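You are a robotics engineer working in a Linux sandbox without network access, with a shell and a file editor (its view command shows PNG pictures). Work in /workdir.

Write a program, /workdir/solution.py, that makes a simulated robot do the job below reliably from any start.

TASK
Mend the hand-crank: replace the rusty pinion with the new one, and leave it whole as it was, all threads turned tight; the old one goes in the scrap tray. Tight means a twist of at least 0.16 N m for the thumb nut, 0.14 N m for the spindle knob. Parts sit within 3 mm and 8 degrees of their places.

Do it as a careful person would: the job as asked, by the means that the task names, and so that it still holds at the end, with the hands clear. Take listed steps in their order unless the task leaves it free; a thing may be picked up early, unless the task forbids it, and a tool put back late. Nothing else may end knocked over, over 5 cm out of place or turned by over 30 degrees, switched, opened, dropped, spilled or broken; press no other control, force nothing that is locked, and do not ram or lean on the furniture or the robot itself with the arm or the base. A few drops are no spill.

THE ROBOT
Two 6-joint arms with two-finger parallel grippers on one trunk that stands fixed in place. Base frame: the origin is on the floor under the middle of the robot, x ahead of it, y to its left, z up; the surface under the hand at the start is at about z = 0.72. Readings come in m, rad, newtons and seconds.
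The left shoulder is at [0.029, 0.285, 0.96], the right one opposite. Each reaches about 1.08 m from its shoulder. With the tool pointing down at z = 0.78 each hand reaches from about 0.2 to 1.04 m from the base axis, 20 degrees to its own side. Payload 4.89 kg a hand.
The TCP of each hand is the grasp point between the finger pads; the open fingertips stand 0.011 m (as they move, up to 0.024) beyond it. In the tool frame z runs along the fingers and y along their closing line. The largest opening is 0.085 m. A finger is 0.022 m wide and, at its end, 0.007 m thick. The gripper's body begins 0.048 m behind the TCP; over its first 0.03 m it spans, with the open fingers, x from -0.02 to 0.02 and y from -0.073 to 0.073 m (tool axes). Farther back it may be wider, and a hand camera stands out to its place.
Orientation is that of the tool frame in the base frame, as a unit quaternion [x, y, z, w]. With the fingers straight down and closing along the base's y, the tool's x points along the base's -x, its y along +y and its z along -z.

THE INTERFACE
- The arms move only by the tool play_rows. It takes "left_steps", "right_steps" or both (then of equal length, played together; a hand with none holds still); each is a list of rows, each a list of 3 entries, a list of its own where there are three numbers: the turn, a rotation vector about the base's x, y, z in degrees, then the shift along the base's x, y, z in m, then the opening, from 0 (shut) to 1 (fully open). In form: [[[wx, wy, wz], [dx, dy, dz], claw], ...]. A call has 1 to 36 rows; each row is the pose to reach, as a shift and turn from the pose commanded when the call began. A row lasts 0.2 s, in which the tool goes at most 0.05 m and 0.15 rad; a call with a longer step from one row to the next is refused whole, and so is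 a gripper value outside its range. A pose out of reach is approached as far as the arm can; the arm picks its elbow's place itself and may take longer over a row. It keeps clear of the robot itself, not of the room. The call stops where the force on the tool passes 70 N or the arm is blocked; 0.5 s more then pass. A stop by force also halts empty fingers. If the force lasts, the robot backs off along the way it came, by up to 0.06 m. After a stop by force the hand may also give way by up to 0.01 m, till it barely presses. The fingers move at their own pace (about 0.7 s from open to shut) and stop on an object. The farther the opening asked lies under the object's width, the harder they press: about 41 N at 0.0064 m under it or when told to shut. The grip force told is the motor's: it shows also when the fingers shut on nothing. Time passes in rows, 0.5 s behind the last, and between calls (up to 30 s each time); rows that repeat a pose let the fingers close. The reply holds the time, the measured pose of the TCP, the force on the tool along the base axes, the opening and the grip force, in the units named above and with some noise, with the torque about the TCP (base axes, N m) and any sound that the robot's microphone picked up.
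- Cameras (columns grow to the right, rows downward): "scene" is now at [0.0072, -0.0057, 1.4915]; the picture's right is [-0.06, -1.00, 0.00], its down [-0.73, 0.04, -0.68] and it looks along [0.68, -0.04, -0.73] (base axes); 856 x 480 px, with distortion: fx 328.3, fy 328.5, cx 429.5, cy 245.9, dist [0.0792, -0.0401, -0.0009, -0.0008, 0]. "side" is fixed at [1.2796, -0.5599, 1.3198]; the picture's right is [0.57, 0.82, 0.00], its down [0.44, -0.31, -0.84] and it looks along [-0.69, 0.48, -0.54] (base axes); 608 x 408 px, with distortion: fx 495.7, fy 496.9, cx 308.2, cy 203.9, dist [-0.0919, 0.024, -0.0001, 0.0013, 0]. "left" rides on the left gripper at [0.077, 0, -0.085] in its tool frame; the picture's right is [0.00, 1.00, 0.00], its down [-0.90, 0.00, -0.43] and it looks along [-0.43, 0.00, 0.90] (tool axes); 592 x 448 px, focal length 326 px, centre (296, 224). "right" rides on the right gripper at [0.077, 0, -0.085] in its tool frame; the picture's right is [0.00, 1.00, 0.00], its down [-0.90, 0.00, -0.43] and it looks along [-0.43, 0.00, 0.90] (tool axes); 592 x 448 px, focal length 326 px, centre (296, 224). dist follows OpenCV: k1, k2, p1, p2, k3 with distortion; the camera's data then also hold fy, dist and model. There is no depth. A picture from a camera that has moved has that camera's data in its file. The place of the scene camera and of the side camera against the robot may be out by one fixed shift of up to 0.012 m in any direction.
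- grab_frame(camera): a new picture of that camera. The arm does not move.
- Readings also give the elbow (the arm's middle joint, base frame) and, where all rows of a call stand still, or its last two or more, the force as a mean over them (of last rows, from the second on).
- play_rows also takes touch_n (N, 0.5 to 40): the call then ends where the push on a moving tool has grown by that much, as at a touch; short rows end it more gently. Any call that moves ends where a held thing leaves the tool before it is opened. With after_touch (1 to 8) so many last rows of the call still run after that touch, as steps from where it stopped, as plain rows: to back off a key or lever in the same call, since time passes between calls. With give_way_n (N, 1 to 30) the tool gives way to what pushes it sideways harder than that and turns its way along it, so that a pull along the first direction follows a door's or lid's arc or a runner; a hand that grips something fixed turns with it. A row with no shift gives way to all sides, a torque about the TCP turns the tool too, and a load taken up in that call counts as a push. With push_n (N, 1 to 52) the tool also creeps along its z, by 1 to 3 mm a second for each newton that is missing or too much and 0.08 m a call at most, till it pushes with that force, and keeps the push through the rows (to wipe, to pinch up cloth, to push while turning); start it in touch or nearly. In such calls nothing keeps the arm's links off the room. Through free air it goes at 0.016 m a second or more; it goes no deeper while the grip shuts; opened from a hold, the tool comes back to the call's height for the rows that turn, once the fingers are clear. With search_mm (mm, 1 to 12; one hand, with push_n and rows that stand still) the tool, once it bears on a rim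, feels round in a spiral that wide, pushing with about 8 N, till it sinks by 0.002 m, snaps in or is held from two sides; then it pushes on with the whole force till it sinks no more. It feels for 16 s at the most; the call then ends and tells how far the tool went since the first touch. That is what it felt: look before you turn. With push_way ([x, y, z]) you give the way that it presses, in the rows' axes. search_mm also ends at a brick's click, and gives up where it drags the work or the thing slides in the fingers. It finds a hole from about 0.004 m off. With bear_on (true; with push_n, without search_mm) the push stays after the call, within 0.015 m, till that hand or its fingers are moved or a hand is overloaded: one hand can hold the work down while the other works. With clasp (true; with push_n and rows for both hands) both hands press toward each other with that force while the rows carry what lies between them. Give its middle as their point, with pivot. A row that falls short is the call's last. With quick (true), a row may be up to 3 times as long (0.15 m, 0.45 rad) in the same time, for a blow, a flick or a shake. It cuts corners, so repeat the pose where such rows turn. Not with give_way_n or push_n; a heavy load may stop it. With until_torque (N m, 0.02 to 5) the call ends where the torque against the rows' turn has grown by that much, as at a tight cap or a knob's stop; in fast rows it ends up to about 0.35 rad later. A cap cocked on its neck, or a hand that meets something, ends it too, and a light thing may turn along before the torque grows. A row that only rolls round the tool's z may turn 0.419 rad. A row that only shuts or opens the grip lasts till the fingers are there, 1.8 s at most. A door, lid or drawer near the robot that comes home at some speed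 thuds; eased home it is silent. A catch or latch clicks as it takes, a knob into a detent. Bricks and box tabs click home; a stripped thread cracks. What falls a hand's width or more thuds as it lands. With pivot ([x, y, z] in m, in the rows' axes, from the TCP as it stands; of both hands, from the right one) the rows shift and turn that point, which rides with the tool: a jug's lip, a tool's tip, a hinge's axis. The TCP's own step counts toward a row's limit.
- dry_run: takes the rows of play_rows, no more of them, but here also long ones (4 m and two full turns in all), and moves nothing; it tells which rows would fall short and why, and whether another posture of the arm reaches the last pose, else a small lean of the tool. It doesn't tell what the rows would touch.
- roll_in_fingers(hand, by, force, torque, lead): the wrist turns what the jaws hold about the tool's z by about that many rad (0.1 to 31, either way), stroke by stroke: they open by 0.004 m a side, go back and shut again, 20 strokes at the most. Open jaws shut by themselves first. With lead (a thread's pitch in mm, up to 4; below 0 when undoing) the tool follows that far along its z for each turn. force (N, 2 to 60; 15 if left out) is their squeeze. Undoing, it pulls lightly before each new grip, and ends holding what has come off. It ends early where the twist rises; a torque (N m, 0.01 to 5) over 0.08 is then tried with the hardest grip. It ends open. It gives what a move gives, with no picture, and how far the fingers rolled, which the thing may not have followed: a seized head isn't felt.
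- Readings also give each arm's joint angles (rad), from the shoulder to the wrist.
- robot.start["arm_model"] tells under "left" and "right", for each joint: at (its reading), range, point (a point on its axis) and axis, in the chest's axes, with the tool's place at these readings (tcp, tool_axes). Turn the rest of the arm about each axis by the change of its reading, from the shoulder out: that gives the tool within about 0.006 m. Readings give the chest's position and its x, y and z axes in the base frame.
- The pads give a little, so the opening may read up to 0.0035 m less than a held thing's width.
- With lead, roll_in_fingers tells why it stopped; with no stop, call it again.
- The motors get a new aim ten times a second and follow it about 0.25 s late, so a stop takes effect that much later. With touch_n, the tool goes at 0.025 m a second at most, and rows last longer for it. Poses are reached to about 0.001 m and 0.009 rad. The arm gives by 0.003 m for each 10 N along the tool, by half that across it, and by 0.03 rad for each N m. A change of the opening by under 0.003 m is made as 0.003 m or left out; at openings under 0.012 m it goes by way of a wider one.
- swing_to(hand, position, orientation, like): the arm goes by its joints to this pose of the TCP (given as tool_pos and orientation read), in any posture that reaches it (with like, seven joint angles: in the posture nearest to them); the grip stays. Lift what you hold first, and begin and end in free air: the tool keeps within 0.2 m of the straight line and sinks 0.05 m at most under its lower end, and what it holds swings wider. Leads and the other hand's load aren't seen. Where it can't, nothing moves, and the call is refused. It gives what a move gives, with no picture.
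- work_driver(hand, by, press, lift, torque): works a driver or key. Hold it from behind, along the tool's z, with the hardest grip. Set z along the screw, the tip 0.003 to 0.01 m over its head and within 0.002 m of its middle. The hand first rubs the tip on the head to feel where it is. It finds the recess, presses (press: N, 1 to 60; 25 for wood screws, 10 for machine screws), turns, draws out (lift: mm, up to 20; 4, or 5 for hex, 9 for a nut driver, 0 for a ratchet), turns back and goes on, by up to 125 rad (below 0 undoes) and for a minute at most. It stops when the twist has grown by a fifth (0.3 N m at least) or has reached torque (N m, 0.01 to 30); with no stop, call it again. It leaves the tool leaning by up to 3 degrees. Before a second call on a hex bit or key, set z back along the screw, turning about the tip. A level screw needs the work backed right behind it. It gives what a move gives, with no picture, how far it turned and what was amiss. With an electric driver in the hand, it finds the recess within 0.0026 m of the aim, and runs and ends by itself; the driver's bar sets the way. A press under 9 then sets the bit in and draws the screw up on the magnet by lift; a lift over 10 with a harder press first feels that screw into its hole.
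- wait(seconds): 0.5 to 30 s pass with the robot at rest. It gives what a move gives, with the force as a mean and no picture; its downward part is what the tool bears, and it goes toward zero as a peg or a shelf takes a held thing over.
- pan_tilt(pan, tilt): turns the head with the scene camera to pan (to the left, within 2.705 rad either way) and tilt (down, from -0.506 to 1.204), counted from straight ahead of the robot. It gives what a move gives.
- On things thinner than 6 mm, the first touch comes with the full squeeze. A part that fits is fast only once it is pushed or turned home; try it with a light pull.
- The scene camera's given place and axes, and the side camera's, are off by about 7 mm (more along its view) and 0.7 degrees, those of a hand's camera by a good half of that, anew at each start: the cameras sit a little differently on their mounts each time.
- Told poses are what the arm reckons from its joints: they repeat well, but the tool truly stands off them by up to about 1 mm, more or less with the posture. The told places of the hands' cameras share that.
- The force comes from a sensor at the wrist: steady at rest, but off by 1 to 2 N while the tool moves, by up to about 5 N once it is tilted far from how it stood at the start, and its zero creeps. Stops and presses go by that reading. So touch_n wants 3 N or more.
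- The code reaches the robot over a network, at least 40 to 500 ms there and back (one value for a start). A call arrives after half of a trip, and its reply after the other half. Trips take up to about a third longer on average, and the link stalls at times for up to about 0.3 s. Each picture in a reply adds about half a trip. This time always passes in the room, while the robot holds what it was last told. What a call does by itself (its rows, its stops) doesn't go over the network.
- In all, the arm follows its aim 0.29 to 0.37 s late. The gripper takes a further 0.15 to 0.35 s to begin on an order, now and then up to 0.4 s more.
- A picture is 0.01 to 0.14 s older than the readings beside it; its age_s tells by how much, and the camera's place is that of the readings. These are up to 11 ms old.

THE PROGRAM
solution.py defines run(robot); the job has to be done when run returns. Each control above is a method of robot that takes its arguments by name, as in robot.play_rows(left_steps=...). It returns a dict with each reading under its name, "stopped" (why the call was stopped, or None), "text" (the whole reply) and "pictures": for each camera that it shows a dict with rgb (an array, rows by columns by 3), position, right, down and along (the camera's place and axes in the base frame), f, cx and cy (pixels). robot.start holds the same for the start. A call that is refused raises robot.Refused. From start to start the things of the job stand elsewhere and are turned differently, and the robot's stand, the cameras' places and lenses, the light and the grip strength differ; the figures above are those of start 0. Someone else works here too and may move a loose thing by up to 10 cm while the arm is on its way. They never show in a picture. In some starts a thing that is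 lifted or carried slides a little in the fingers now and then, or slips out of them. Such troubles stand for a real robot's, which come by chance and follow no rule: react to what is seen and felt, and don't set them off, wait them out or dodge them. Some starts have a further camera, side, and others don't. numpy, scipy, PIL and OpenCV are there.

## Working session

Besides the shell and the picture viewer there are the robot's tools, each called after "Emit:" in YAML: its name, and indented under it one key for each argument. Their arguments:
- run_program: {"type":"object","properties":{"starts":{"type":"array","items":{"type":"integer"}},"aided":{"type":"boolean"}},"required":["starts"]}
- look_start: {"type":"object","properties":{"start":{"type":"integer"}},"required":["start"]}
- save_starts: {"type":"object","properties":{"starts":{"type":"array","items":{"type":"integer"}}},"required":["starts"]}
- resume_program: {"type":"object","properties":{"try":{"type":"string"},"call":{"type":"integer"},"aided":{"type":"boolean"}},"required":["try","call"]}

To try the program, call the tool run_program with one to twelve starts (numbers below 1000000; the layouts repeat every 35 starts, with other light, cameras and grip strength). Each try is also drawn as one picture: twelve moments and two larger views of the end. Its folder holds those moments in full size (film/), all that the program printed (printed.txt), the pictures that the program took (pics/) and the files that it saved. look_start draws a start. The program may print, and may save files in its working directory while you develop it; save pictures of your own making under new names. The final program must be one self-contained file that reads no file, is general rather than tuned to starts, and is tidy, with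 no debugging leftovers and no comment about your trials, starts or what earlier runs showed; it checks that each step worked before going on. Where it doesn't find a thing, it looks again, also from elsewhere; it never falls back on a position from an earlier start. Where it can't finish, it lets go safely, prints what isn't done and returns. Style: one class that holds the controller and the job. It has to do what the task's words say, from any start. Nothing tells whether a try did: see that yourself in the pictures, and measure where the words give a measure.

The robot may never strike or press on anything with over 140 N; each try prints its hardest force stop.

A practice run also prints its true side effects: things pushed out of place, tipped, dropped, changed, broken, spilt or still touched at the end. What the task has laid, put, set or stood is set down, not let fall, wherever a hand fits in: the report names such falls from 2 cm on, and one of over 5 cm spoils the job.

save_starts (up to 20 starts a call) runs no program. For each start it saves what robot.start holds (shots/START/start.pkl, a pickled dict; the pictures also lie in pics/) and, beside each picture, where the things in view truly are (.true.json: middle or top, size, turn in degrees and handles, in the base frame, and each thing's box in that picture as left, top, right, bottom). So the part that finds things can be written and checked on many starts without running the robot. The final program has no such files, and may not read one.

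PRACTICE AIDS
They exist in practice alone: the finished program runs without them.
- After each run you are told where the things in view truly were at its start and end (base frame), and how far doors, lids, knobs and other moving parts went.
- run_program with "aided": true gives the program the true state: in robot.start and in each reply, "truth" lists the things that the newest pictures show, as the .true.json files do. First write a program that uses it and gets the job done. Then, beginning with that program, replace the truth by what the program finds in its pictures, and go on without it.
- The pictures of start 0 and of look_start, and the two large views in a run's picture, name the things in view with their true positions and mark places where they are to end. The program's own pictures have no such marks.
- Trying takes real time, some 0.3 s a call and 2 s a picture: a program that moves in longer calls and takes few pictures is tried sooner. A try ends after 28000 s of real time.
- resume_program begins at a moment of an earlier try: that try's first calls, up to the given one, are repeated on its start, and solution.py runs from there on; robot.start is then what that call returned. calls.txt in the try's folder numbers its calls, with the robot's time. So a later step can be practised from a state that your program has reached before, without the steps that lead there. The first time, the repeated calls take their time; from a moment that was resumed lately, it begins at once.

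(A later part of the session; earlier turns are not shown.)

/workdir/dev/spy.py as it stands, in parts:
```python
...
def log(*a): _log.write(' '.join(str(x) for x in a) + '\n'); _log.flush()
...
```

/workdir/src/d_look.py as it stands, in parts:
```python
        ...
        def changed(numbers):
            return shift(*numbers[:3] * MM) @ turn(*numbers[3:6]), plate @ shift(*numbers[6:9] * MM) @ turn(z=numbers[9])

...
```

Emit:
run_program:
  starts: [0,1,2,3,4,5,6,11,12,15,17,29]
  aided: true

```text
start 0: the program ran to its end; ended at 1746 s after 418 calls; force stops 0; side effects: none; picture: runs/020_start0/film.png
truly, at the start (base frame, m): crank back plate middle [0.71, -0.102, 0.769], turned 34.0 degrees; large gear middle [0.699, -0.109, 0.772], turned 34.0 degrees; new pinion middle [0.551, -0.199, 0.738], turned 106.0 degrees; gear cover middle [0.71, -0.102, 0.758], turned 34.0 degrees; crank arm middle [0.682, -0.084, 0.807], turned 34.0 degrees; thumb nut middle [0.651, -0.141, 0.778], turned 34.0 degrees; thumb nut middle [0.769, -0.062, 0.778], turned 34.0 degrees; spindle knob middle [0.699, -0.109, 0.809], turned 34.0 degrees; scrap tray top [0.906, -0.069, 0.731], turned 33.0 degrees; crank leaflet middle [0.814, 0.183, 0.853], turned -7.0 degrees; green felt board middle [0.773, -0.094, 0.73], turned -6.0 degrees; scrap tray middle [0.906, -0.069, 0.738], turned 33.0 degrees; teal pile middle [0.31, -0.023, 0.77], turned -6.0 degrees
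truly, at the end (base frame, m): crank back plate middle [0.71, -0.102, 0.769], turned 34.0 degrees; large gear middle [0.698, -0.11, 0.772], turned 34.0 degrees; new pinion middle [0.739, -0.083, 0.754], turned 138.0 degrees; gear cover middle [0.709, -0.103, 0.758], turned 34.0 degrees; crank arm middle [0.682, -0.085, 0.807], turned 32.0 degrees; thumb nut middle [0.651, -0.142, 0.778], turned -51.0 degrees; thumb nut middle [0.769, -0.063, 0.778], turned 41.0 degrees; spindle knob middle [0.699, -0.109, 0.809], turned 4.0 degrees; rusty pinion middle [0.905, -0.07, 0.742], turned 37.0 degrees; scrap tray top [0.906, -0.069, 0.731], turned 33.0 degrees
cpu 35 wall 22:45:59+3446 []

start 1: the program ran to its end; ended at 1249 s after 404 calls; force stops 0; side effects: none; picture: runs/020_start1/film.png
truly, at the start (base frame, m): crank back plate middle [0.675, -0.135, 0.769], turned 0.0 degrees; large gear middle [0.662, -0.135, 0.772], turned 0.0 degrees; new pinion middle [0.509, -0.201, 0.738], turned -172.0 degrees; gear cover middle [0.675, -0.135, 0.758], turned 0.0 degrees; crank arm middle [0.662, -0.105, 0.807], turned 0.0 degrees; thumb nut middle [0.604, -0.135, 0.778], turned 0.0 degrees; thumb nut middle [0.746, -0.135, 0.778], turned 0.0 degrees; spindle knob middle [0.662, -0.135, 0.809], turned 0.0 degrees; scrap tray top [0.868, -0.076, 0.731], turned -82.0 degrees; crank leaflet middle [0.705, 0.17, 0.853], turned 3.0 degrees; green felt board middle [0.719, -0.117, 0.73], turned -2.0 degrees; teal pile middle [0.251, -0.082, 0.77], turned -2.0 degrees; folded baby t-shirt middle [0.253, -0.075, 0.75], turned -1.0 degrees
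truly, at the end (base frame, m): crank back plate middle [0.656, -0.139, 0.769], turned 1.0 degrees; large gear middle [0.643, -0.139, 0.772], turned 2.0 degrees; new pinion middle [0.691, -0.138, 0.754], turned 167.0 degrees; gear cover middle [0.641, -0.158, 0.783], turned 33.0 degrees; crank arm middle [0.845, -0.197, 0.749], turned -122.0 degrees; thumb nut middle [0.658, -0.024, 0.733], turned 87.0 degrees; thumb nut middle [0.44, -0.184, 0.733], turned 147.0 degrees; spindle knob middle [0.738, -0.027, 0.734], turned 87.0 degrees; rusty pinion middle [0.868, -0.075, 0.742], turned 37.0 degrees; scrap tray top [0.868, -0.076, 0.731], turned -82.0 degrees
Stopped because the plate is nowhere to be seen. Not done: put on the cover, put on the front nut, put on the rear nut, put on the crank arm, put on the knob.
cpu 53 wall 22:46:53+2286 ['t1082 put_on: the cover does not go home', 't1117 put_on: the plate is nowhere to be seen', 't1147 put_on: the plate is nowhere to be seen', 't1177 put_on: the plate is nowhere to be seen', 't1208 put_on: the plate is nowhere to be seen', 't1238 put_on: the plate is nowhere to be seen']

start 2: the program ran to its end; ended at 1148 s after 294 calls; force stops 0; side effects: none; picture: runs/020_start2/film.png
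truly, at the start (base frame, m): crank back plate middle [0.824, 0.029, 0.769], turned 0.0 degrees; large gear middle [0.811, 0.029, 0.772], turned 0.0 degrees; new pinion middle [0.669, -0.071, 0.738], turned 157.0 degrees; gear cover middle [0.824, 0.029, 0.758], turned 0.0 degrees; crank arm middle [0.811, 0.06, 0.807], turned 0.0 degrees; thumb nut middle [0.753, 0.029, 0.778], turned 0.0 degrees; thumb nut middle [0.895, 0.029, 0.778], turned 0.0 degrees; spindle knob middle [0.811, 0.029, 0.809], turned 0.0 degrees; scrap tray top [1.022, 0.026, 0.731], turned -64.0 degrees; teal pile middle [0.393, 0.036, 0.77], turned -4.0 degrees; folded baby t-shirt middle [0.396, 0.043, 0.75], turned -4.0 degrees; folded baby t-shirt middle [0.394, 0.039, 0.73], turned -5.0 degrees; crank leaflet middle [0.943, 0.266, 0.853], turned -3.0 degrees; green felt board middle [0.859, -0.021, 0.73], turned -4.0 degrees
truly, at the end (base frame, m): crank back plate middle [0.806, 0.04, 0.769], turned -1.0 degrees; large gear middle [0.794, 0.04, 0.772], turned 0.0 degrees; new pinion middle [0.668, -0.071, 0.738], turned 157.0 degrees; gear cover middle [0.797, 0.019, 0.781], turned 9.0 degrees; crank arm middle [0.79, -0.085, 0.749], turned -125.0 degrees; thumb nut middle [0.722, -0.105, 0.733], turned -95.0 degrees; thumb nut middle [0.837, -0.054, 0.733], turned -94.0 degrees; spindle knob middle [0.593, -0.085, 0.734], turned -65.0 degrees; scrap tray top [1.022, 0.027, 0.731], turned -64.0 degrees
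Stopped because the plate is nowhere to be seen. Not done: take off the cover, scrap the rusty pinion, put on the new pinion, put on the cover, put on the front nut, put on the rear nut, put on the crank arm, put on the knob.
cpu 49 wall 22:45:58+2047 ['t974 take_off: the cover sticks on its pin', 't1007 take_off: the plate is nowhere to be seen', 't1039 take_off: the plate is nowhere to be seen', 't1071 take_off: the plate is nowhere to be seen', 't1102 take_off: the plate is nowhere to be seen', 't1134 take_off: the plate is nowhere to be seen']

start 3: the program ran to its end; ended at 1250 s after 414 calls; force stops 0; side effects: tee pile was pushed out of place; tee pile is still touched; picture: runs/020_start3/film.png
truly, at the start (base frame, m): crank back plate middle [0.688, -0.01, 0.769], turned 18.0 degrees; large gear middle [0.676, -0.015, 0.772], turned 18.0 degrees; new pinion middle [0.551, -0.076, 0.738], turned -41.0 degrees; gear cover middle [0.688, -0.01, 0.758], turned 18.0 degrees; crank arm middle [0.666, 0.014, 0.807], turned 18.0 degrees; thumb nut middle [0.621, -0.033, 0.778], turned 18.0 degrees; thumb nut middle [0.755, 0.012, 0.778], turned 18.0 degrees; spindle knob middle [0.676, -0.015, 0.809], turned 18.0 degrees; scrap tray top [0.956, -0.08, 0.731], turned 4.0 degrees; crank leaflet middle [0.682, 0.253, 0.853], turned 10.0 degrees; green felt board middle [0.753, -0.033, 0.73], turned 4.0 degrees
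truly, at the end (base frame, m): crank back plate middle [0.552, -0.085, 0.769], turned 29.0 degrees; large gear middle [0.54, -0.091, 0.772], turned 35.0 degrees; new pinion middle [0.583, -0.068, 0.754], turned -67.0 degrees; gear cover middle [0.443, -0.038, 0.748], turned 22.0 degrees; crank arm middle [0.684, -0.148, 0.749], turned -83.0 degrees; thumb nut middle [0.756, -0.07, 0.733], turned -24.0 degrees; thumb nut middle [0.528, -0.186, 0.733], turned 95.0 degrees; spindle knob middle [0.739, -0.011, 0.734], turned 7.0 degrees; rusty pinion middle [0.878, -0.11, 0.742], turned 45.0 degrees; scrap tray top [0.874, -0.112, 0.731], turned 6.0 degrees
Stopped because the plate is nowhere to be seen. Not done: put on the cover, put on the front nut, put on the rear nut, put on the crank arm, put on the knob.
cpu 51 wall 22:46:57+2878 ['t1087 put_on: the cover does not go home', 't1126 put_on: the plate is nowhere to be seen', 't1155 put_on: the plate is nowhere to be seen', 't1183 put_on: the plate is nowhere to be seen', 't1211 put_on: the plate is nowhere to be seen', 't1239 put_on: the plate is nowhere to be seen']

start 4: the program ran to its end; ended at 1262 s after 347 calls; force stops 0; side effects: none; picture: runs/020_start4/film.png
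truly, at the start (base frame, m): crank back plate middle [0.826, -0.031, 0.769], turned -99.0 degrees; large gear middle [0.828, -0.018, 0.772], turned -99.0 degrees; new pinion middle [0.769, 0.217, 0.738], turned -30.0 degrees; gear cover middle [0.826, -0.031, 0.758], turned -99.0 degrees; crank arm middle [0.858, -0.023, 0.807], turned -99.0 degrees; thumb nut middle [0.838, 0.039, 0.778], turned -99.0 degrees; thumb nut middle [0.814, -0.101, 0.778], turned -99.0 degrees; spindle knob middle [0.828, -0.018, 0.809], turned -99.0 degrees; scrap tray top [0.805, -0.205, 0.731], turned -96.0 degrees; scrap tray middle [0.805, -0.205, 0.738], turned -96.0 degrees
truly, at the end (base frame, m): crank back plate middle [0.826, -0.031, 0.769], turned -99.0 degrees; large gear middle [0.828, -0.018, 0.772], turned -99.0 degrees; new pinion middle [0.768, 0.217, 0.738], turned -30.0 degrees; gear cover middle [0.927, -0.209, 0.741], turned -66.0 degrees; crank arm middle [0.896, -0.31, 0.749], turned -126.0 degrees; thumb nut middle [0.92, -0.107, 0.733], turned -156.0 degrees; thumb nut middle [0.831, -0.309, 0.733], turned 53.0 degrees; spindle knob middle [0.77, -0.303, 0.734], turned 97.0 degrees; rusty pinion middle [0.82, -0.065, 0.754], turned -84.0 degrees; scrap tray top [0.805, -0.205, 0.731], turned -96.0 degrees
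Stopped because the plate is nowhere to be seen. Not done: scrap the rusty pinion, put on the new pinion, put on the cover, put on the front nut, put on the rear nut, put on the crank arm, put on the knob.
cpu 66 wall 22:45:59+2106 ['t1049 scrap: the plate is nowhere to be seen', 't1089 scrap: the plate is nowhere to be seen', 't1129 scrap: the plate is nowhere to be seen', 't1167 scrap: the plate is nowhere to be seen', 't1206 scrap: the plate is nowhere to be seen', 't1247 scrap: the plate is nowhere to be seen']

start 5: the program ran to its end; ended at 1240 s after 411 calls; force stops 0; side effects: none; picture: runs/020_start5/film.png
truly, at the start (base frame, m): crank back plate middle [0.831, 0.118, 0.769], turned -4.0 degrees; large gear middle [0.819, 0.119, 0.772], turned -4.0 degrees; new pinion middle [0.611, 0.046, 0.738], turned -173.0 degrees; gear cover middle [0.831, 0.118, 0.758], turned -4.0 degrees; crank arm middle [0.821, 0.149, 0.807], turned -4.0 degrees; thumb nut middle [0.761, 0.123, 0.778], turned -4.0 degrees; thumb nut middle [0.902, 0.113, 0.778], turned -4.0 degrees; spindle knob middle [0.819, 0.119, 0.809], turned -4.0 degrees; scrap tray top [1.011, 0.05, 0.731], turned 6.0 degrees; crank leaflet middle [0.713, 0.376, 0.853], turned 6.0 degrees; teal pile middle [0.337, 0.065, 0.77], turned 6.0 degrees; folded baby t-shirt middle [0.338, 0.072, 0.75], turned 6.0 degrees; folded baby t-shirt middle [0.337, 0.068, 0.73], turned 5.0 degrees; green felt board middle [0.805, 0.087, 0.73], turned 6.0 degrees
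truly, at the end (base frame, m): crank back plate middle [0.825, 0.118, 0.769], turned -4.0 degrees; large gear middle [0.812, 0.12, 0.772], turned -8.0 degrees; new pinion middle [0.86, 0.116, 0.754], turned -157.0 degrees; gear cover middle [0.805, 0.1, 0.782], turned 24.0 degrees; crank arm middle [0.759, 0.004, 0.749], turned -114.0 degrees; thumb nut middle [0.67, 0.029, 0.733], turned -24.0 degrees; thumb nut middle [0.646, -0.024, 0.733], turned -83.0 degrees; spindle knob middle [0.864, 0.01, 0.734], turned 65.0 degrees; rusty pinion middle [1.017, 0.047, 0.742], turned 102.0 degrees; scrap tray top [1.01, 0.05, 0.731], turned 6.0 degrees; crank leaflet middle [0.713, 0.376, 0.853], turned 6.0 degrees
Stopped because the plate is nowhere to be seen. Not done: put on the cover, put on the front nut, put on the rear nut, put on the crank arm, put on the knob.
cpu 55 wall 22:46:54+2400 ['t1101 put_on: the cover does not go home', 't1130 put_on: the plate is nowhere to be seen', 't1156 put_on: the plate is nowhere to be seen', 't1180 put_on: the plate is nowhere to be seen', 't1205 put_on: the plate is nowhere to be seen', 't1230 put_on: the plate is nowhere to be seen']

start 6: the program ran to its end; ended at 1682 s after 419 calls; force stops 0; side effects: none; picture: runs/020_start6/film.png
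truly, at the start (base frame, m): crank back plate middle [0.822, -0.056, 0.769], turned -20.0 degrees; large gear middle [0.809, -0.051, 0.772], turned -20.0 degrees; new pinion middle [0.678, -0.157, 0.738], turned -63.0 degrees; gear cover middle [0.822, -0.056, 0.758], turned -20.0 degrees; crank arm middle [0.82, -0.023, 0.807], turned -20.0 degrees; thumb nut middle [0.755, -0.031, 0.778], turned -20.0 degrees; thumb nut middle [0.888, -0.08, 0.778], turned -20.0 degrees; spindle knob middle [0.809, -0.051, 0.809], turned -20.0 degrees; scrap tray top [1.001, -0.083, 0.731], turned 2.0 degrees; crank leaflet middle [0.798, 0.248, 0.853], turned 4.0 degrees; teal pile middle [0.331, -0.018, 0.77], turned 2.0 degrees; folded baby t-shirt middle [0.332, -0.011, 0.75], turned 2.0 degrees; folded baby t-shirt middle [0.331, -0.016, 0.73], turned 1.0 degrees; green felt board middle [0.8, -0.028, 0.73], turned 2.0 degrees
truly, at the end (base frame, m): crank back plate middle [0.822, -0.057, 0.769], turned -20.0 degrees; large gear middle [0.809, -0.053, 0.772], turned -20.0 degrees; new pinion middle [0.855, -0.069, 0.754], turned -95.0 degrees; gear cover middle [0.821, -0.057, 0.758], turned -20.0 degrees; crank arm middle [0.82, -0.025, 0.807], turned -22.0 degrees; thumb nut middle [0.755, -0.032, 0.778], turned -165.0 degrees; thumb nut middle [0.888, -0.081, 0.778], turned 95.0 degrees; spindle knob middle [0.809, -0.052, 0.809], turned 28.0 degrees; rusty pinion middle [1.004, -0.084, 0.742], turned -56.0 degrees; scrap tray top [1.001, -0.083, 0.731], turned 2.0 degrees
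cpu 35 wall 22:46:26+3309 []

start 11: the program ran to its end; ended at 1243 s after 412 calls; force stops 0; side effects: none; picture: runs/020_start11/film.png
truly, at the start (base frame, m): crank back plate middle [0.763, 0.049, 0.769], turned -41.0 degrees; large gear middle [0.753, 0.058, 0.772], turned -41.0 degrees; new pinion middle [0.639, 0.21, 0.738], turned 135.0 degrees; gear cover middle [0.763, 0.049, 0.758], turned -41.0 degrees; crank arm middle [0.773, 0.081, 0.807], turned -41.0 degrees; thumb nut middle [0.709, 0.096, 0.778], turned -41.0 degrees; thumb nut middle [0.816, 0.003, 0.778], turned -41.0 degrees; spindle knob middle [0.753, 0.058, 0.809], turned -41.0 degrees; scrap tray top [0.726, -0.191, 0.731], turned -89.0 degrees; scrap tray middle [0.726, -0.191, 0.738], turned -89.0 degrees; teal pile middle [0.801, 0.479, 0.77], turned -89.0 degrees; folded baby t-shirt middle [0.808, 0.477, 0.75], turned -89.0 degrees; folded baby t-shirt middle [0.804, 0.479, 0.73], turned -90.0 degrees
truly, at the end (base frame, m): crank back plate middle [0.752, 0.054, 0.769], turned -53.0 degrees; large gear middle [0.744, 0.064, 0.772], turned -56.0 degrees; new pinion middle [0.774, 0.026, 0.754], turned 63.0 degrees; gear cover middle [0.729, 0.058, 0.785], turned -18.0 degrees; crank arm middle [0.716, -0.063, 0.749], turned -149.0 degrees; thumb nut middle [0.861, -0.227, 0.733], turned -180.0 degrees; thumb nut middle [0.821, -0.288, 0.733], turned 90.0 degrees; spindle knob middle [0.69, 0.192, 0.734], turned -45.0 degrees; rusty pinion middle [0.725, -0.191, 0.742], turned 31.0 degrees; scrap tray top [0.725, -0.19, 0.731], turned -89.0 degrees
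Stopped because the plate is nowhere to be seen. Not done: put on the cover, put on the front nut, put on the rear nut, put on the crank arm, put on the knob.
cpu 56 wall 22:46:25+2209 ['t1071 put_on: the cover does not go home', 't1106 put_on: the plate is nowhere to be seen', 't1139 put_on: the plate is nowhere to be seen', 't1169 put_on: the plate is nowhere to be seen', 't1201 put_on: the plate is nowhere to be seen', 't1231 put_on: the plate is nowhere to be seen']

start 12: the program ran to its end; ended at 1156 s after 335 calls; force stops 0; side effects: none; picture: runs/020_start12/film.png
truly, at the start (base frame, m): crank back plate middle [0.847, 0.067, 0.769], turned 9.0 degrees; large gear middle [0.834, 0.065, 0.772], turned 9.0 degrees; new pinion middle [0.664, -0.096, 0.738], turned -96.0 degrees; gear cover middle [0.847, 0.067, 0.758], turned 9.0 degrees; crank arm middle [0.829, 0.095, 0.807], turned 9.0 degrees; thumb nut middle [0.777, 0.056, 0.778], turned 9.0 degrees; thumb nut middle [0.917, 0.078, 0.778], turned 9.0 degrees; spindle knob middle [0.834, 0.065, 0.809], turned 9.0 degrees; scrap tray top [1.023, -0.024, 0.731], turned 0.0 degrees; crank leaflet middle [0.898, 0.326, 0.853], turned 2.0 degrees; teal pile middle [0.354, 0.058, 0.77], turned 0.0 degrees; folded baby t-shirt middle [0.356, 0.064, 0.75], turned 1.0 degrees
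truly, at the end (base frame, m): crank back plate middle [0.83, 0.073, 0.769], turned 9.0 degrees; large gear middle [0.817, 0.071, 0.772], turned 9.0 degrees; new pinion middle [0.664, -0.096, 0.738], turned -96.0 degrees; gear cover middle [0.637, 0.063, 0.741], turned -60.0 degrees; crank arm middle [0.82, -0.047, 0.749], turned -90.0 degrees; thumb nut middle [0.591, -0.058, 0.733], turned -89.0 degrees; thumb nut middle [0.54, -0.008, 0.733], turned -60.0 degrees; spindle knob middle [0.702, -0.047, 0.734], turned -45.0 degrees; rusty pinion middle [0.864, 0.078, 0.754], turned 24.0 degrees; scrap tray top [1.023, -0.023, 0.731], turned 0.0 degrees
Stopped because the plate is nowhere to be seen. Not done: scrap the rusty pinion, put on the new pinion, put on the cover, put on the front nut, put on the rear nut, put on the crank arm, put on the knob.
cpu 57 wall 22:45:58+2068 ['t984 scrap: the plate is nowhere to be seen', 't1016 scrap: the plate is nowhere to be seen', 't1049 scrap: the plate is nowhere to be seen', 't1080 scrap: the plate is nowhere to be seen', 't1112 scrap: the plate is nowhere to be seen', 't1144 scrap: the plate is nowhere to be seen']

start 15: the program ran to its end; ended at 1826 s after 642 calls; force stops 0; side effects: none; picture: runs/020_start15/film.png
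truly, at the start (base frame, m): crank back plate middle [0.795, 0.157, 0.769], turned 7.0 degrees; large gear middle [0.782, 0.155, 0.772], turned 7.0 degrees; new pinion middle [0.656, -0.006, 0.738], turned -80.0 degrees; gear cover middle [0.795, 0.157, 0.758], turned 7.0 degrees; crank arm middle [0.778, 0.185, 0.807], turned 7.0 degrees; thumb nut middle [0.724, 0.148, 0.778], turned 7.0 degrees; thumb nut middle [0.865, 0.166, 0.778], turned 7.0 degrees; spindle knob middle [0.782, 0.155, 0.809], turned 7.0 degrees; scrap tray top [0.969, 0.178, 0.731], turned 166.0 degrees; teal pile middle [0.391, 0.073, 0.77], turned 6.0 degrees; folded baby t-shirt middle [0.392, 0.08, 0.75], turned 7.0 degrees; folded baby t-shirt middle [0.391, 0.075, 0.73], turned 5.0 degrees; crank leaflet middle [0.885, 0.372, 0.853], turned 3.0 degrees
truly, at the end (base frame, m): crank back plate middle [0.795, 0.157, 0.769], turned 7.0 degrees; large gear middle [0.782, 0.156, 0.772], turned 8.0 degrees; new pinion middle [0.83, 0.161, 0.754], turned -70.0 degrees; gear cover middle [0.794, 0.157, 0.758], turned 7.0 degrees; crank arm middle [0.844, 0.031, 0.749], turned -115.0 degrees; thumb nut middle [0.659, 0.142, 0.738], turned 105.0 degrees; thumb nut middle [0.865, 0.166, 0.778], turned -78.0 degrees; spindle knob middle [0.757, 0.039, 0.734], turned -56.0 degrees; rusty pinion middle [0.971, 0.179, 0.742], turned 49.0 degrees; scrap tray top [0.969, 0.178, 0.731], turned 166.0 degrees
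Stopped because the rear nut is not between the fingers. Not done: put on the rear nut, put on the crank arm, put on the knob.
cpu 92 wall 22:46:53+3010 ['t1245 put_on: the rear nut is not where it was', 't1303 put_on: the rear nut has been stood up', 't1412 put_on: the rear nut is not between the fingers', 't1532 put_on: the rear nut is not between the fingers', 't1640 put_on: the rear nut is not between the fingers', 't1814 put_on: the rear nut is not between the fingers']

start 17: the program ran to its end; ended at 1766 s after 423 calls; force stops 0; side effects: none; picture: runs/020_start17/film.png
truly, at the start (base frame, m): crank back plate middle [0.752, -0.055, 0.769], turned 40.0 degrees; large gear middle [0.742, -0.064, 0.772], turned 40.0 degrees; new pinion middle [0.598, -0.193, 0.736], turned -73.0 degrees; gear cover middle [0.752, -0.055, 0.758], turned 40.0 degrees; crank arm middle [0.723, -0.04, 0.807], turned 40.0 degrees; thumb nut middle [0.698, -0.101, 0.778], turned 40.0 degrees; thumb nut middle [0.806, -0.009, 0.778], turned 40.0 degrees; spindle knob middle [0.742, -0.063, 0.809], turned 40.0 degrees; scrap tray top [0.943, 0.047, 0.731], turned -165.0 degrees; crank leaflet middle [0.793, 0.241, 0.853], turned -6.0 degrees; green felt board middle [0.795, -0.043, 0.73], turned -1.0 degrees; teal pile middle [0.325, 0.0, 0.77], turned -2.0 degrees; folded baby t-shirt middle [0.328, 0.007, 0.75], turned -2.0 degrees; folded baby t-shirt middle [0.326, 0.002, 0.73], turned -3.0 degrees
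truly, at the end (base frame, m): crank back plate middle [0.752, -0.055, 0.769], turned 40.0 degrees; large gear middle [0.742, -0.064, 0.772], turned 40.0 degrees; new pinion middle [0.779, -0.032, 0.754], turned -37.0 degrees; gear cover middle [0.752, -0.056, 0.758], turned 40.0 degrees; crank arm middle [0.724, -0.04, 0.807], turned 38.0 degrees; thumb nut middle [0.698, -0.101, 0.778], turned 107.0 degrees; thumb nut middle [0.806, -0.009, 0.778], turned -13.0 degrees; spindle knob middle [0.742, -0.063, 0.809], turned 82.0 degrees; rusty pinion middle [0.942, 0.047, 0.742], turned -48.0 degrees; scrap tray top [0.943, 0.047, 0.731], turned -165.0 degrees
cpu 36 wall 22:46:25+3472 []

start 29: the program ran to its end; ended at 1818 s after 410 calls; force stops 0; side effects: none; picture: runs/020_start29/film.png
truly, at the start (base frame, m): crank back plate middle [0.59, -0.084, 0.769], turned -4.0 degrees; large gear middle [0.577, -0.083, 0.772], turned -4.0 degrees; new pinion middle [0.771, -0.159, 0.738], turned -8.0 degrees; gear cover middle [0.59, -0.084, 0.758], turned -4.0 degrees; crank arm middle [0.579, -0.053, 0.807], turned -4.0 degrees; thumb nut middle [0.519, -0.079, 0.778], turned -4.0 degrees; thumb nut middle [0.661, -0.09, 0.778], turned -4.0 degrees; spindle knob middle [0.577, -0.083, 0.809], turned -4.0 degrees; scrap tray top [0.803, -0.051, 0.731], turned -135.0 degrees; crank leaflet middle [0.825, 0.15, 0.853], turned -6.0 degrees; green felt board middle [0.765, -0.133, 0.73], turned -3.0 degrees; teal pile middle [0.298, -0.088, 0.77], turned -3.0 degrees
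truly, at the end (base frame, m): crank back plate middle [0.59, -0.084, 0.769], turned -4.0 degrees; large gear middle [0.577, -0.083, 0.772], turned -4.0 degrees; new pinion middle [0.625, -0.087, 0.754], turned -21.0 degrees; gear cover middle [0.59, -0.083, 0.758], turned -4.0 degrees; crank arm middle [0.579, -0.053, 0.807], turned -5.0 degrees; thumb nut middle [0.519, -0.079, 0.778], turned 63.0 degrees; thumb nut middle [0.661, -0.089, 0.778], turned -28.0 degrees; spindle knob middle [0.577, -0.083, 0.809], turned 10.0 degrees; rusty pinion middle [0.802, -0.051, 0.742], turned 40.0 degrees; scrap tray top [0.803, -0.051, 0.731], turned -135.0 degrees
cpu 35 wall 22:46:23+3630 []
```

```bash
cd /workdir && cat > keep.sh <<'E'
#!/bin/bash
# keep.sh NNN : copy a batch's logs and pictures to data/rNNN
for r in runs/$1_start*; do s=${r##*start}; d=data/r$((10#$1))/$s; mkdir -p $d; cp -r $r/pics $r/shots.pkl $r/log.txt $r/calls.txt $d/ 2>/dev/null; done; du -sh data | cut -f1; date
E
chmod +x keep.sh; ./keep.sh 020; df -h /workdir | tail -1
cat > sl.sh <<'E'
#!/bin/bash
# sl.sh dir from to : part of a log, shortened
sed -n "/$2/,/$3/p" data/$1/log.txt | sed -E 's/ w[0-9]+ / /; s/stopped in row ([0-9]+) \((left|right) hand\): the force on the tool changed.*/TOUCH \1/; s/; the commanded.*//; s/ [0-9.]+s$//; s/^ +//; s/  +/ /g' | cut -c1-${4:-170}
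E
chmod +x sl.sh; ./sl.sh r20/1 "STEP put_on cover" "TROUBLE" | grep -v "travel\|set_gap<re"; ./sl.sh r20/1 TROUBLE "PIC" | head -14
```

```text
478M
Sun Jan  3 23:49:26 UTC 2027
/dev/vda        252G  3.1G   79G   4% /
STEP put_on cover
PIC 40 overview new pinion[ 0.7 0.2 -2.2] dy0 tilt0
locate find_large plate (675.5 -135.9 726.8 y-0.3 t0.0) q=0.58 d 
PIC 41 look_round new pinion[ 0.7 0.9 -2.2] dy0 tilt0
locate follow_crank (675.6 -135.4 726.8 y-0.3 t0.0) q=0.72 d (0.1 0.5 0.0 y-0.0 t0.0)
locate follow_mounted gear (662.3 -135.4 742.8 y-0.1 t0.0) q=0.62 d (0.1 0.0 0.0 y-0.0 t0.0)
PIC 42 follow_loose new pinion[ 0.6 0.4 -2.2] dy0 tilt0
locate follow_loose COVER (484.9 -75.7 726.8 y27.6 t0.0) q=0.90 d (0.0 -0.0 0.0 y0.0 t0.0)
t1005 reach_for<pick_up (510.6 -62.0 775.1 y27.8 t0.3) F[-0.9, -0.8, 0.9] g84.9/0 
t1008 feel<reach_for (511.0 -61.8 746.3 y27.8 t0.3) F[-0.9, -0.5, 0.3] g84.9/0 
t1010 settle<reach_for (510.9 -61.9 745.4 y27.8 t0.3) F[-1.3, -0.5, 1.0] g84.9/0 
t1012 set_gap<hold (510.8 -62.0 745.6 y27.7 t0.3) F[-1.7, -1.5, 1.7] g78.0/35 
PIC 43 pick_up new pinion[ 0.6 0.4 -2.2] dy0 tilt0; cover[-0.4 -0.3 -0.3] dy0 tilt0
locate measure_hold (484.9 -75.7 726.8 y27.7 t0.3) q=0.84 d (0.0 -0.0 0.0 y0.0 t0.0)
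t1016 rise<pick_up (511.2 -61.9 765.6 y27.7 t0.3) F[-1.3, -1.2, -1.4] g78.0/36 
PIC 44 insert new pinion[ 0.6 0.4 -2.2] dy0 tilt0; cover[-0.3 0. -0. ] dy0 tilt0
locate measure_hold (662.3 -134.9 815.5 y-0.5 t0.5) q=0.83 d (-0.1 -0.0 0.0 y-0.0 t0.0)
locate follow_crank (675.5 -135.5 726.8 y-0.3 t0.0) q=0.60 d (-0.1 -0.1 0.0 y-0.1 t0.0)
t1027 feel<insert (692.0 -134.8 806.9 y-0.5 t0.5) F[-1.5, -0.7, 0.4] g78.0/35 
t1030 settle<insert (692.3 -135.9 807.6 y-0.5 t0.5) F[-1.1, -0.7, 0.0] g78.0/35 
t1036 feel<insert (691.4 -136.5 778.4 y-0.5 t0.5) F[-0.5, -1.3, 1.6] g77.5/36 TOUCH 28
t1037 feel<insert (691.4 -136.7 780.9 y-0.5 t0.5) F[-1.2, -1.1, -0.3] g77.5/35 
t1039 feel<insert (691.7 -136.6 778.6 y-0.5 t0.5) F[-0.5, -1.5, 0.3] g77.5/35 TOUCH 7
t1041 insert<put_on (691.5 -136.3 781.0 y-0.5 t0.5) F[-0.7, -0.8, -0.8] g77.5/35 
t1042 insert<put_on (691.7 -133.3 782.1 y4.8 t0.6) F[-1.1, -0.7, -1.0] g77.5/35 
t1045 feel<insert (691.9 -133.2 774.9 y4.8 t0.4) F[-0.7, -0.7, 1.4] g77.5/36 TOUCH 9
t1046 feel<insert (692.0 -133.3 777.6 y4.8 t0.4) F[-1.1, -0.9, -0.9] g77.5/36 
t1048 feel<insert (692.2 -133.2 774.9 y4.8 t0.4) F[-1.4, -1.5, 1.9] g77.5/35 TOUCH 7
t1049 insert<put_on (691.9 -133.2 777.5 y4.8 t0.5) F[-1.1, -1.2, -1.4] g77.5/36 
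t1051 insert<put_on (691.8 -138.4 777.7 y-5.2 t0.9) F[-1.0, -1.0, -0.3] g77.5/35 
t1053 feel<insert (692.4 -138.1 774.9 y-5.2 t0.7) F[-1.4, -1.0, 1.2] g77.5/35 TOUCH 6
t1054 feel<insert (692.1 -138.2 777.3 y-5.2 t0.7) F[-1.4, -1.6, -1.4] g77.5/35 
t1056 feel<insert (692.1 -138.1 775.0 y-5.2 t0.7) F[-1.0, -0.6, 0.9] g77.5/35 TOUCH 7
t1057 insert<put_on (691.9 -138.1 777.3 y-5.2 t0.7) F[-1.1, -1.2, -1.2] g77.5/34 
t1059 insert<put_on (692.3 -130.4 778.4 y9.5 t0.6) F[-1.0, -1.0, -0.5] g77.5/35 
t1062 feel<insert (691.5 -130.3 772.7 y9.5 t0.2) F[-0.3, -1.2, 1.4] g77.3/34 TOUCH 8
t1063 feel<insert (691.3 -130.7 775.4 y9.5 t0.6) F[-1.0, -1.0, -1.0] g77.3/35 
t1065 feel<insert (691.9 -130.5 772.9 y9.5 t0.5) F[-1.2, -1.2, 0.9] g77.3/34 TOUCH 7
t1066 insert<put_on (691.6 -130.5 775.5 y9.5 t0.5) F[-1.4, -1.1, -1.0] g77.3/34 
t1069 insert<put_on (693.1 -141.0 775.9 y-10.2 t0.7) F[3.6, -1.0, 0.5] g75.7/35 
t1070 feel<insert (693.3 -141.1 775.6 y-10.3 t0.8) F[2.8, -0.2, -2.6] g75.7/35 TOUCH 3
t1072 feel<insert (692.2 -140.9 779.9 y-10.0 t0.7) F[1.5, -4.0, 2.0] g73.1/33 
t1074 feel<insert (692.3 -140.9 779.6 y-10.1 t0.7) F[2.3, -1.6, 0.9] g72.9/32 TOUCH 4
t1075 insert<put_on (692.4 -140.7 781.0 y-10.1 t0.8) F[3.0, -3.4, -3.8] g72.9/32 
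t1078 insert<put_on (693.8 -127.7 785.3 y14.1 t0.8) F[13.0, 0.2, -0.4] g66.0/30 
t1079 feel<insert (695.3 -127.5 785.6 y14.0 t0.9) F[6.0, 0.8, -1.0] g63.9/24 TOUCH 4
t1080 feel<insert (696.0 -127.0 787.5 y13.7 t0.9) F[10.2, 3.3, -4.4] g63.3/32 
t1082 feel<insert (696.2 -127.1 787.2 y13.8 t1.0) F[7.6, 0.8, -2.5] g62.3/30 TOUCH 5
TROUBLE the cover does not go home
TROUBLE the cover does not go home
t1084 rise<let_go (695.7 -127.4 797.4 y13.9 t0.8) F[7.1, 2.8, -1.9] g56.8/33 
t1086 travel<set_down (697.8 -128.6 838.1 y14.4 t1.2) F[6.6, 0.1, 4.5] g19.1/31 stopped in row 4 (right hand): the held thing left the tool
t1087 rise<let_go (695.1 -127.7 845.2 y14.3 t0.9) F[-0.9, -1.5, -1.0] g19.1/32 
t1088 set_gap<release (695.2 -127.7 845.3 y14.3 t0.9) F[-1.5, -1.6, 0.9] g31.5/0 
t1090 release<let_go (694.2 -127.9 890.5 y14.3 t0.9) F[-1.3, -1.0, 0.8] g31.5/0 
t1092 set_gap<release (694.2 -128.0 890.4 y14.3 t0.9) F[-0.9, -1.0, 0.9] g85.1/0 
t1095 travel<overview (681.0 -175.0 1055.9 y87.4 t0.7) F[-1.2, -0.9, 0.4] g85.1/0 
PIC 45 overview plate[-19.5 -3.5 0.2] dy1 tilt0; gear[-19.3 -3.5 0.2] dy2 tilt0; new pinion[-19.3 -2.4 -2.2] dy2 tilt0; LOST cover [0.641, -0.158, 0.783] tilt39
TROUBLE the plate is nowhere to be seen
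t1119 rise<let_go (442.2 -164.4 1067.3 y87.2 t0.2) F[-1.5, -1.1, 0.3] g85.1/0 
t1120 set_gap<release (442.2 -164.4 1067.1 y87.2 t0.2) F[-1.3, -1.3, 0.3] g85.1/0 
t1122 release<let_go (442.3 -164.6 1111.9 y87.4 t0.2) F[-1.2, -1.3, 0.3] g85.1/0 
t1123 set_gap<release (442.2 -164.4 1112.0 y87.2 t0.2) F[-0.9, -1.3, 0.4] g85.1/0 
```

```bash
cd /workdir && for s in 3 5 11 0 6 15 17 29; do echo "== $s"; ./sl.sh r20/$s "STEP put_on cover" "TROUBLE\|STEP put_on f" 125 | sed -n '/PIC [0-9]* insert/,$p' | sed -E 's/PIC [0-9]+ insert.*(cover\[)/\1/; s/ d \(.*//' | grep -v "release\|check_seat" | sed -n '1,3p;5,6p'; done; ./sl.sh r20/2 "STEP take_off cover" "PIC.*LOST" 150 | grep -v "travel\|set_gap<re" | tail -n +4
```

```text
== 3
cover[ 0.4 -0.7 -0.1] dy0 tilt0
locate measure_hold (675.8 -14.7 814.6 y18.9 t0.3) q=0.79
locate follow_crank (688.3 -11.1 726.9 y18.2 t0.0) q=0.45
t1037 settle<insert (703.7 -6.0 808.4 y18.4 t0.3) F[-0.7, 0.0, -1.3] g78.0/39 
t1044 feel<insert (703.9 -5.7 773.5 y18.4 t0.2) F[-0.6, 0.8, -1.1] g78.0/39 TOUCH 32
== 5
cover[-3.8 0.2 -2.5] dy-0 tilt4
locate measure_hold (812.6 118.8 816.2 y-3.5 t0.8) q=0.38
locate follow_crank (831.5 117.8 727.6 y-3.7 t0.0) q=0.80
t1046 settle<insert (847.7 116.3 808.1 y-3.8 t0.4) F[0.9, -1.0, -1.3] g76.3/34 
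t1052 feel<insert (848.4 116.2 780.8 y-3.8 t0.4) F[0.9, -0.6, 0.2] g76.3/34 TOUCH 27
== 11
cover[-0.1 -0.5 0.1] dy0 tilt0
locate measure_hold (752.6 57.7 814.4 y-41.2 t0.3) q=0.83
locate follow_crank (760.9 49.6 726.3 y-41.8 t0.0) q=0.48
t1013 settle<insert (772.9 38.7 807.0 y-41.7 t0.3) F[0.1, 0.0, -1.9] g78.4/29 
t1019 feel<insert (772.7 39.3 777.9 y-41.7 t0.3) F[0.1, 0.0, 0.7] g78.4/30 TOUCH 28
== 0
cover[ 0.1 0.6 -0.5] dy0 tilt1
locate measure_hold (699.4 -108.9 815.1 y33.9 t0.7) q=0.85
locate follow_crank (710.1 -102.5 727.0 y33.6 t0.0) q=0.84
t1029 settle<insert (723.1 -93.7 807.8 y33.8 t0.2) F[-0.1, 0.0, -1.7] g78.0/40 
t1036 feel<insert (723.8 -93.3 770.0 y33.8 t0.2) F[0.7, -0.1, -1.7] g78.0/40 
== 6
cover[-0.2 -0.2 -0.7] dy-0 tilt0
locate measure_hold (809.9 -52.9 815.2 y-20.0 t0.2) q=0.84
locate follow_crank (821.5 -56.3 727.2 y-20.0 t0.0) q=0.66
t978 settle<insert (836.7 -61.5 808.7 y-20.0 t0.2) F[1.3, -0.1, -2.3] g78.0/41 
t985 feel<insert (836.6 -61.7 771.3 y-20.0 t0.2) F[0.8, 0.2, -1.6] g78.0/41 
== 15
cover[ 0.1 -0.9 -0.1] dy0 tilt0
locate measure_hold (781.9 155.2 815.7 y6.7 t0.3) q=0.83
locate follow_crank (794.7 157.1 726.8 y6.8 t0.0) q=0.65
t1012 settle<insert (811.0 159.4 808.0 y6.7 t0.3) F[0.1, -0.1, -1.2] g78.4/40 
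t1019 feel<insert (810.8 159.5 770.8 y6.7 t0.3) F[0.2, -0.3, -1.0] g77.6/39 
== 17
cover[-0.3 -0.4 -0.1] dy-0 tilt0
locate measure_hold (743.2 -62.7 815.6 y39.6 t0.0) q=0.85
locate follow_crank (753.3 -54.9 727.1 y39.8 t0.0) q=0.50
t1048 settle<insert (766.6 -44.4 809.2 y39.7 t0.0) F[1.0, -0.4, -1.6] g77.5/35 
t1055 feel<insert (767.2 -45.0 779.9 y39.6 t0.2) F[1.0, 0.2, 0.4] g77.5/35 TOUCH 29
== 29
cover[-0.4 0.5 -1.4] dy-0 tilt0
locate measure_hold (578.1 -82.5 815.9 y-3.7 t0.2) q=0.81
locate follow_crank (590.4 -84.2 727.7 y-3.8 t0.0) q=0.40
t1082 settle<insert (607.0 -84.9 808.1 y-3.7 t0.1) F[0.6, 0.2, -0.8] g77.5/34 
t1089 feel<insert (607.1 -85.7 770.3 y-3.7 t0.1) F[0.2, 0.2, -0.9] g77.5/34 
PIC 30 reach_on_crank 
locate follow_crank (806.9 39.5 727.1 y-1.0 t0.0) q=0.84 d (-0.8 0.3 0.0 y0.0 t0.0)
t955 reach_for<reach_on_crank (823.2 38.6 792.3 y-1.1 t0.1) F[0.2, -0.3, 0.3] g85.0/0 
t958 feel<reach_for (823.5 39.8 762.8 y-1.1 t0.2) F[0.0, -0.1, 0.8] g85.0/0 
t961 settle<reach_for (822.3 38.9 761.9 y-1.1 t0.2) F[0.1, 0.1, 0.7] g85.0/0 
t964 set_gap<hold (822.3 39.0 762.1 y-1.1 t0.3) F[0.8, 0.0, 0.8] g78.4/32 
t965 take_from_crank<take (822.3 38.9 762.4 y-1.1 t0.3) F[-0.1, -0.1, -0.5] g78.4/31 
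t970 take_from_crank<take (826.1 38.2 817.7 y-0.9 t0.9) F[7.2, -0.9, 0.5] g60.1/25 TOUCH 13
t972 take_from_crank<take (827.8 39.0 821.2 y-0.8 t1.0) F[7.9, -0.9, 0.8] g57.3/22 TOUCH 4
t974 take_from_crank<take (830.8 38.6 819.7 y-0.6 t1.2) F[5.6, -0.7, 0.5] g53.8/22 TOUCH 4
TROUBLE the cover sticks on its pin
t976 rise<let_go (831.3 38.3 829.7 y-0.8 t1.2) F[6.7, -0.7, 1.1] g49.9/25 
t980 release<let_go (828.2 39.0 872.0 y-0.7 t1.0) F[0.4, 0.2, -0.4] g62.0/0 
PIC 31 overview LOST cover [0.797, 0.019, 0.781] tilt40
```

```bash
cd /workdir && ./sl.sh r20/15 "STEP take_off rear" "STEP take_off front" 150 | tail -14 | grep -v "set_gap"; grep -n "rear nut\[" data/r20/15/log.txt | sed -E 's/(PIC [0-9]+ [a-z_]+).*(rear nut\[[^;]*).*/\1 \2/' | head -20 | uniq -f4; ./sl.sh r20/15 "STEP put_on rear" "TROUBLE the rear nut is not between" 150 | sed -E 's/(PIC [0-9]+ [a-z_]+).*(rear nut.*)/\1 \2/' | grep -v "travel<look\|travel<over\|set_gap<re\|let_go" 
```

```text
t575 roll<unscrew (724.4 148.3 812.0 y136.7 t0.5) F[0.0, -0.3, -0.7] g24.0/41 fingers rolled: -9.425 / strokes: 4 / stopped: it has come off its threa
t577 rise<take_from_crank (724.4 148.2 824.4 y136.7 t0.5) F[-0.4, 0.1, -0.9] g24.0/41 
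t581 travel<set_down (710.8 4.6 821.1 y4.9 t0.3) F[0.0, 0.4, -0.3] g24.0/41 
t582 travel<set_down (709.6 4.6 772.2 y4.5 t0.1) F[0.0, 0.1, -0.2] g24.0/40 
t586 feel<set_down (709.8 4.6 756.4 y5.0 t0.1) F[0.1, 0.1, 0.7] g24.0/41 TOUCH 17
t587 feel<set_down (709.8 4.8 759.4 y5.0 t0.1) F[-0.1, 0.0, -0.9] g24.0/41 
t589 feel<set_down (709.7 4.7 756.4 y5.0 t0.1) F[0.2, -0.1, 0.7] g24.0/41 TOUCH 7
t592 release<set_down (709.5 4.6 801.2 y5.0 t0.1) F[0.1, 0.2, -0.5] g35.6/0 
PIC 23 follow_loose 
locate follow_loose NUT (709.7 4.3 726.8 y5.0 t0.0) q=0.83 d (0.0 -0.4 0.0 y0.0 t0.0)
STEP take_off front nut
335:   PIC 53 follow_loose rear nut[-19.7  54.7   0.2] dy0 tilt0
STEP put_on rear nut
PIC 52 overview 
locate find_large plate (795.1 156.9 726.8 y6.9 t0.0) q=0.82 d 
t1244 travel<pick_up (709.8 4.1 797.7 y-39.9 t0.4) F[-0.1, 0.1, 0.4] g85.2/0 
PIC 53 follow_loose rear nut[-19.7 54.7 0.2] dy0 tilt0
locate follow_loose NUT (711.0 3.4 726.8 y5.0 t0.0) q=0.01 d (1.3 -1.0 0.0 y0.0 t0.0)
TROUBLE the rear nut is not where it was
PIC 54 overview rear nut [0.865, 0.166, 0.778] tilt0
locate find_large plate (795.2 157.0 726.8 y6.9 t0.0) q=0.82 d 
PIC 55 look_round rear nut [0.865, 0.166, 0.778] tilt0
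PIC 56 look_round rear nut [0.865, 0.166, 0.778] tilt0
PIC 57 look_round rear nut [0.865, 0.166, 0.778] tilt0
locate inspect NUT (690.4 59.0 726.4 y-0.1 t0.5) q=0.83 d 
locate inspect NUT (690.4 59.0 738.3 y134.6 t179.6) q=0.83 d 
locate inspect NUT (690.4 59.0 726.4 y9.1 t0.1) q=0.83 d 
t1276 travel<stand_up (690.3 14.9 780.5 y-89.9 t50.1) F[0.0, 1.6, 2.0] g85.2/0 
t1278 reach_for<stand_up (689.8 27.6 771.0 y-89.6 t50.2) F[-0.3, 1.0, 2.2] g41.2/0 
t1281 feel<reach_for (690.9 49.4 752.3 y-90.2 t50.3) F[-0.1, 1.2, 2.4] g41.2/0 
t1283 settle<reach_for (691.0 50.3 751.6 y-90.2 t49.9) F[-0.4, 0.8, 2.1] g41.2/0 
t1285 set_gap<hold (691.0 50.3 751.5 y-90.2 t49.9) F[0.1, 1.0, 2.0] g23.6/40 
t1286 rise<stand_up (691.0 50.4 781.7 y-90.1 t49.7) F[0.1, 1.6, 1.1] g23.6/40 
t1287 travel<set_down (691.0 50.2 782.5 y-90.1 t49.7) F[0.2, 1.6, 1.2] g23.6/40 
t1293 travel<set_down (639.7 135.9 782.1 y14.9 t40.0) F[1.7, 0.1, -1.1] g23.6/41 
t1294 travel<set_down (640.1 136.5 770.2 y14.9 t40.0) F[1.0, 0.5, -0.8] g23.6/41 
t1298 feel<set_down (640.4 136.4 752.2 y14.9 t39.9) F[1.2, 0.4, 0.1] g23.6/41 TOUCH 18
t1301 release<set_down (611.9 129.8 787.2 y14.9 t40.0) F[1.3, 1.1, -1.1] g35.2/0 
TROUBLE the rear nut has been stood up
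PIC 58 overview rear nut [0.865, 0.166, 0.778] tilt0
locate find_large plate (795.2 157.2 726.8 y6.9 t0.0) q=0.82 d 
PIC 59 look_round rear nut [0.865, 0.166, 0.778] tilt0
PIC 60 look_round rear nut [0.865, 0.166, 0.778] tilt0
PIC 61 look_round rear nut [0.865, 0.166, 0.778] tilt0
locate inspect NUT (655.1 140.7 728.8 y-5.6 t1.7) q=0.25 d 
locate inspect NUT (653.6 140.0 736.3 y19.1 t89.4) q=0.47 d 
locate inspect NUT (653.0 140.3 730.5 y6.7 t17.2) q=0.33 d 
PIC 62 look_round rear nut [0.865, 0.166, 0.778] tilt0
PIC 63 look_round rear nut [0.865, 0.166, 0.778] tilt0
PIC 64 look_round rear nut [0.865, 0.166, 0.778] tilt0
locate inspect NUT (545.0 -68.1 727.4 y6.2 t11.2) q=0.17 d 
locate inspect NUT (554.1 -70.6 738.0 y-85.1 t84.0) q=0.49 d 
locate inspect NUT (542.1 -61.7 726.0 y2.3 t46.8) q=0.21 d 
PIC 65 look_round rear nut [0.865, 0.166, 0.778] tilt0
PIC 66 look_round rear nut [0.865, 0.166, 0.778] tilt0
PIC 67 look_round rear nut [0.865, 0.166, 0.778] tilt0
locate inspect NUT (686.3 53.4 733.3 y-5.4 t0.7) q=0.03 d 
locate inspect NUT (687.0 53.3 745.3 y17.8 t174.4) q=0.03 d 
locate inspect NUT (682.0 58.7 736.3 y6.4 t50.8) q=0.04 d 
PIC 68 look_round rear nut [0.865, 0.166, 0.778] tilt0
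PIC 69 look_round rear nut [0.865, 0.166, 0.778] tilt0
PIC 70 look_round rear nut [0.865, 0.166, 0.778] tilt0
locate inspect NUT (725.8 159.8 774.5 y2.6 t3.8) q=0.14 d 
locate inspect NUT (741.5 151.4 785.5 y169.3 t90.2) q=0.37 d 
locate inspect NUT (722.7 161.3 782.9 y-4.7 t47.8) q=0.25 d 
t1401 travel<stand_up (558.2 -120.9 838.4 y-85.5 t50.0) F[0.0, 1.6, 2.0] g85.2/0 
t1402 travel<stand_up (558.2 -119.5 781.3 y-84.7 t50.3) F[-0.3, 1.3, 2.8] g85.2/0 
t1405 reach_for<stand_up (556.9 -108.4 771.9 y-85.1 t49.9) F[-0.2, 0.9, 2.5] g41.2/0 
t1408 feel<reach_for (555.6 -85.9 752.5 y-85.3 t49.9) F[-0.1, 1.4, 3.0] g41.2/0 
t1410 settle<reach_for (555.3 -85.7 752.2 y-85.1 t49.8) F[-0.1, 1.4, 2.5] g41.2/0 
t1412 set_gap<hold (555.4 -85.7 752.2 y-85.1 t49.8) F[-0.2, 1.4, 2.6] g0.0/23 
TROUBLE the rear nut is not between the fingers
```

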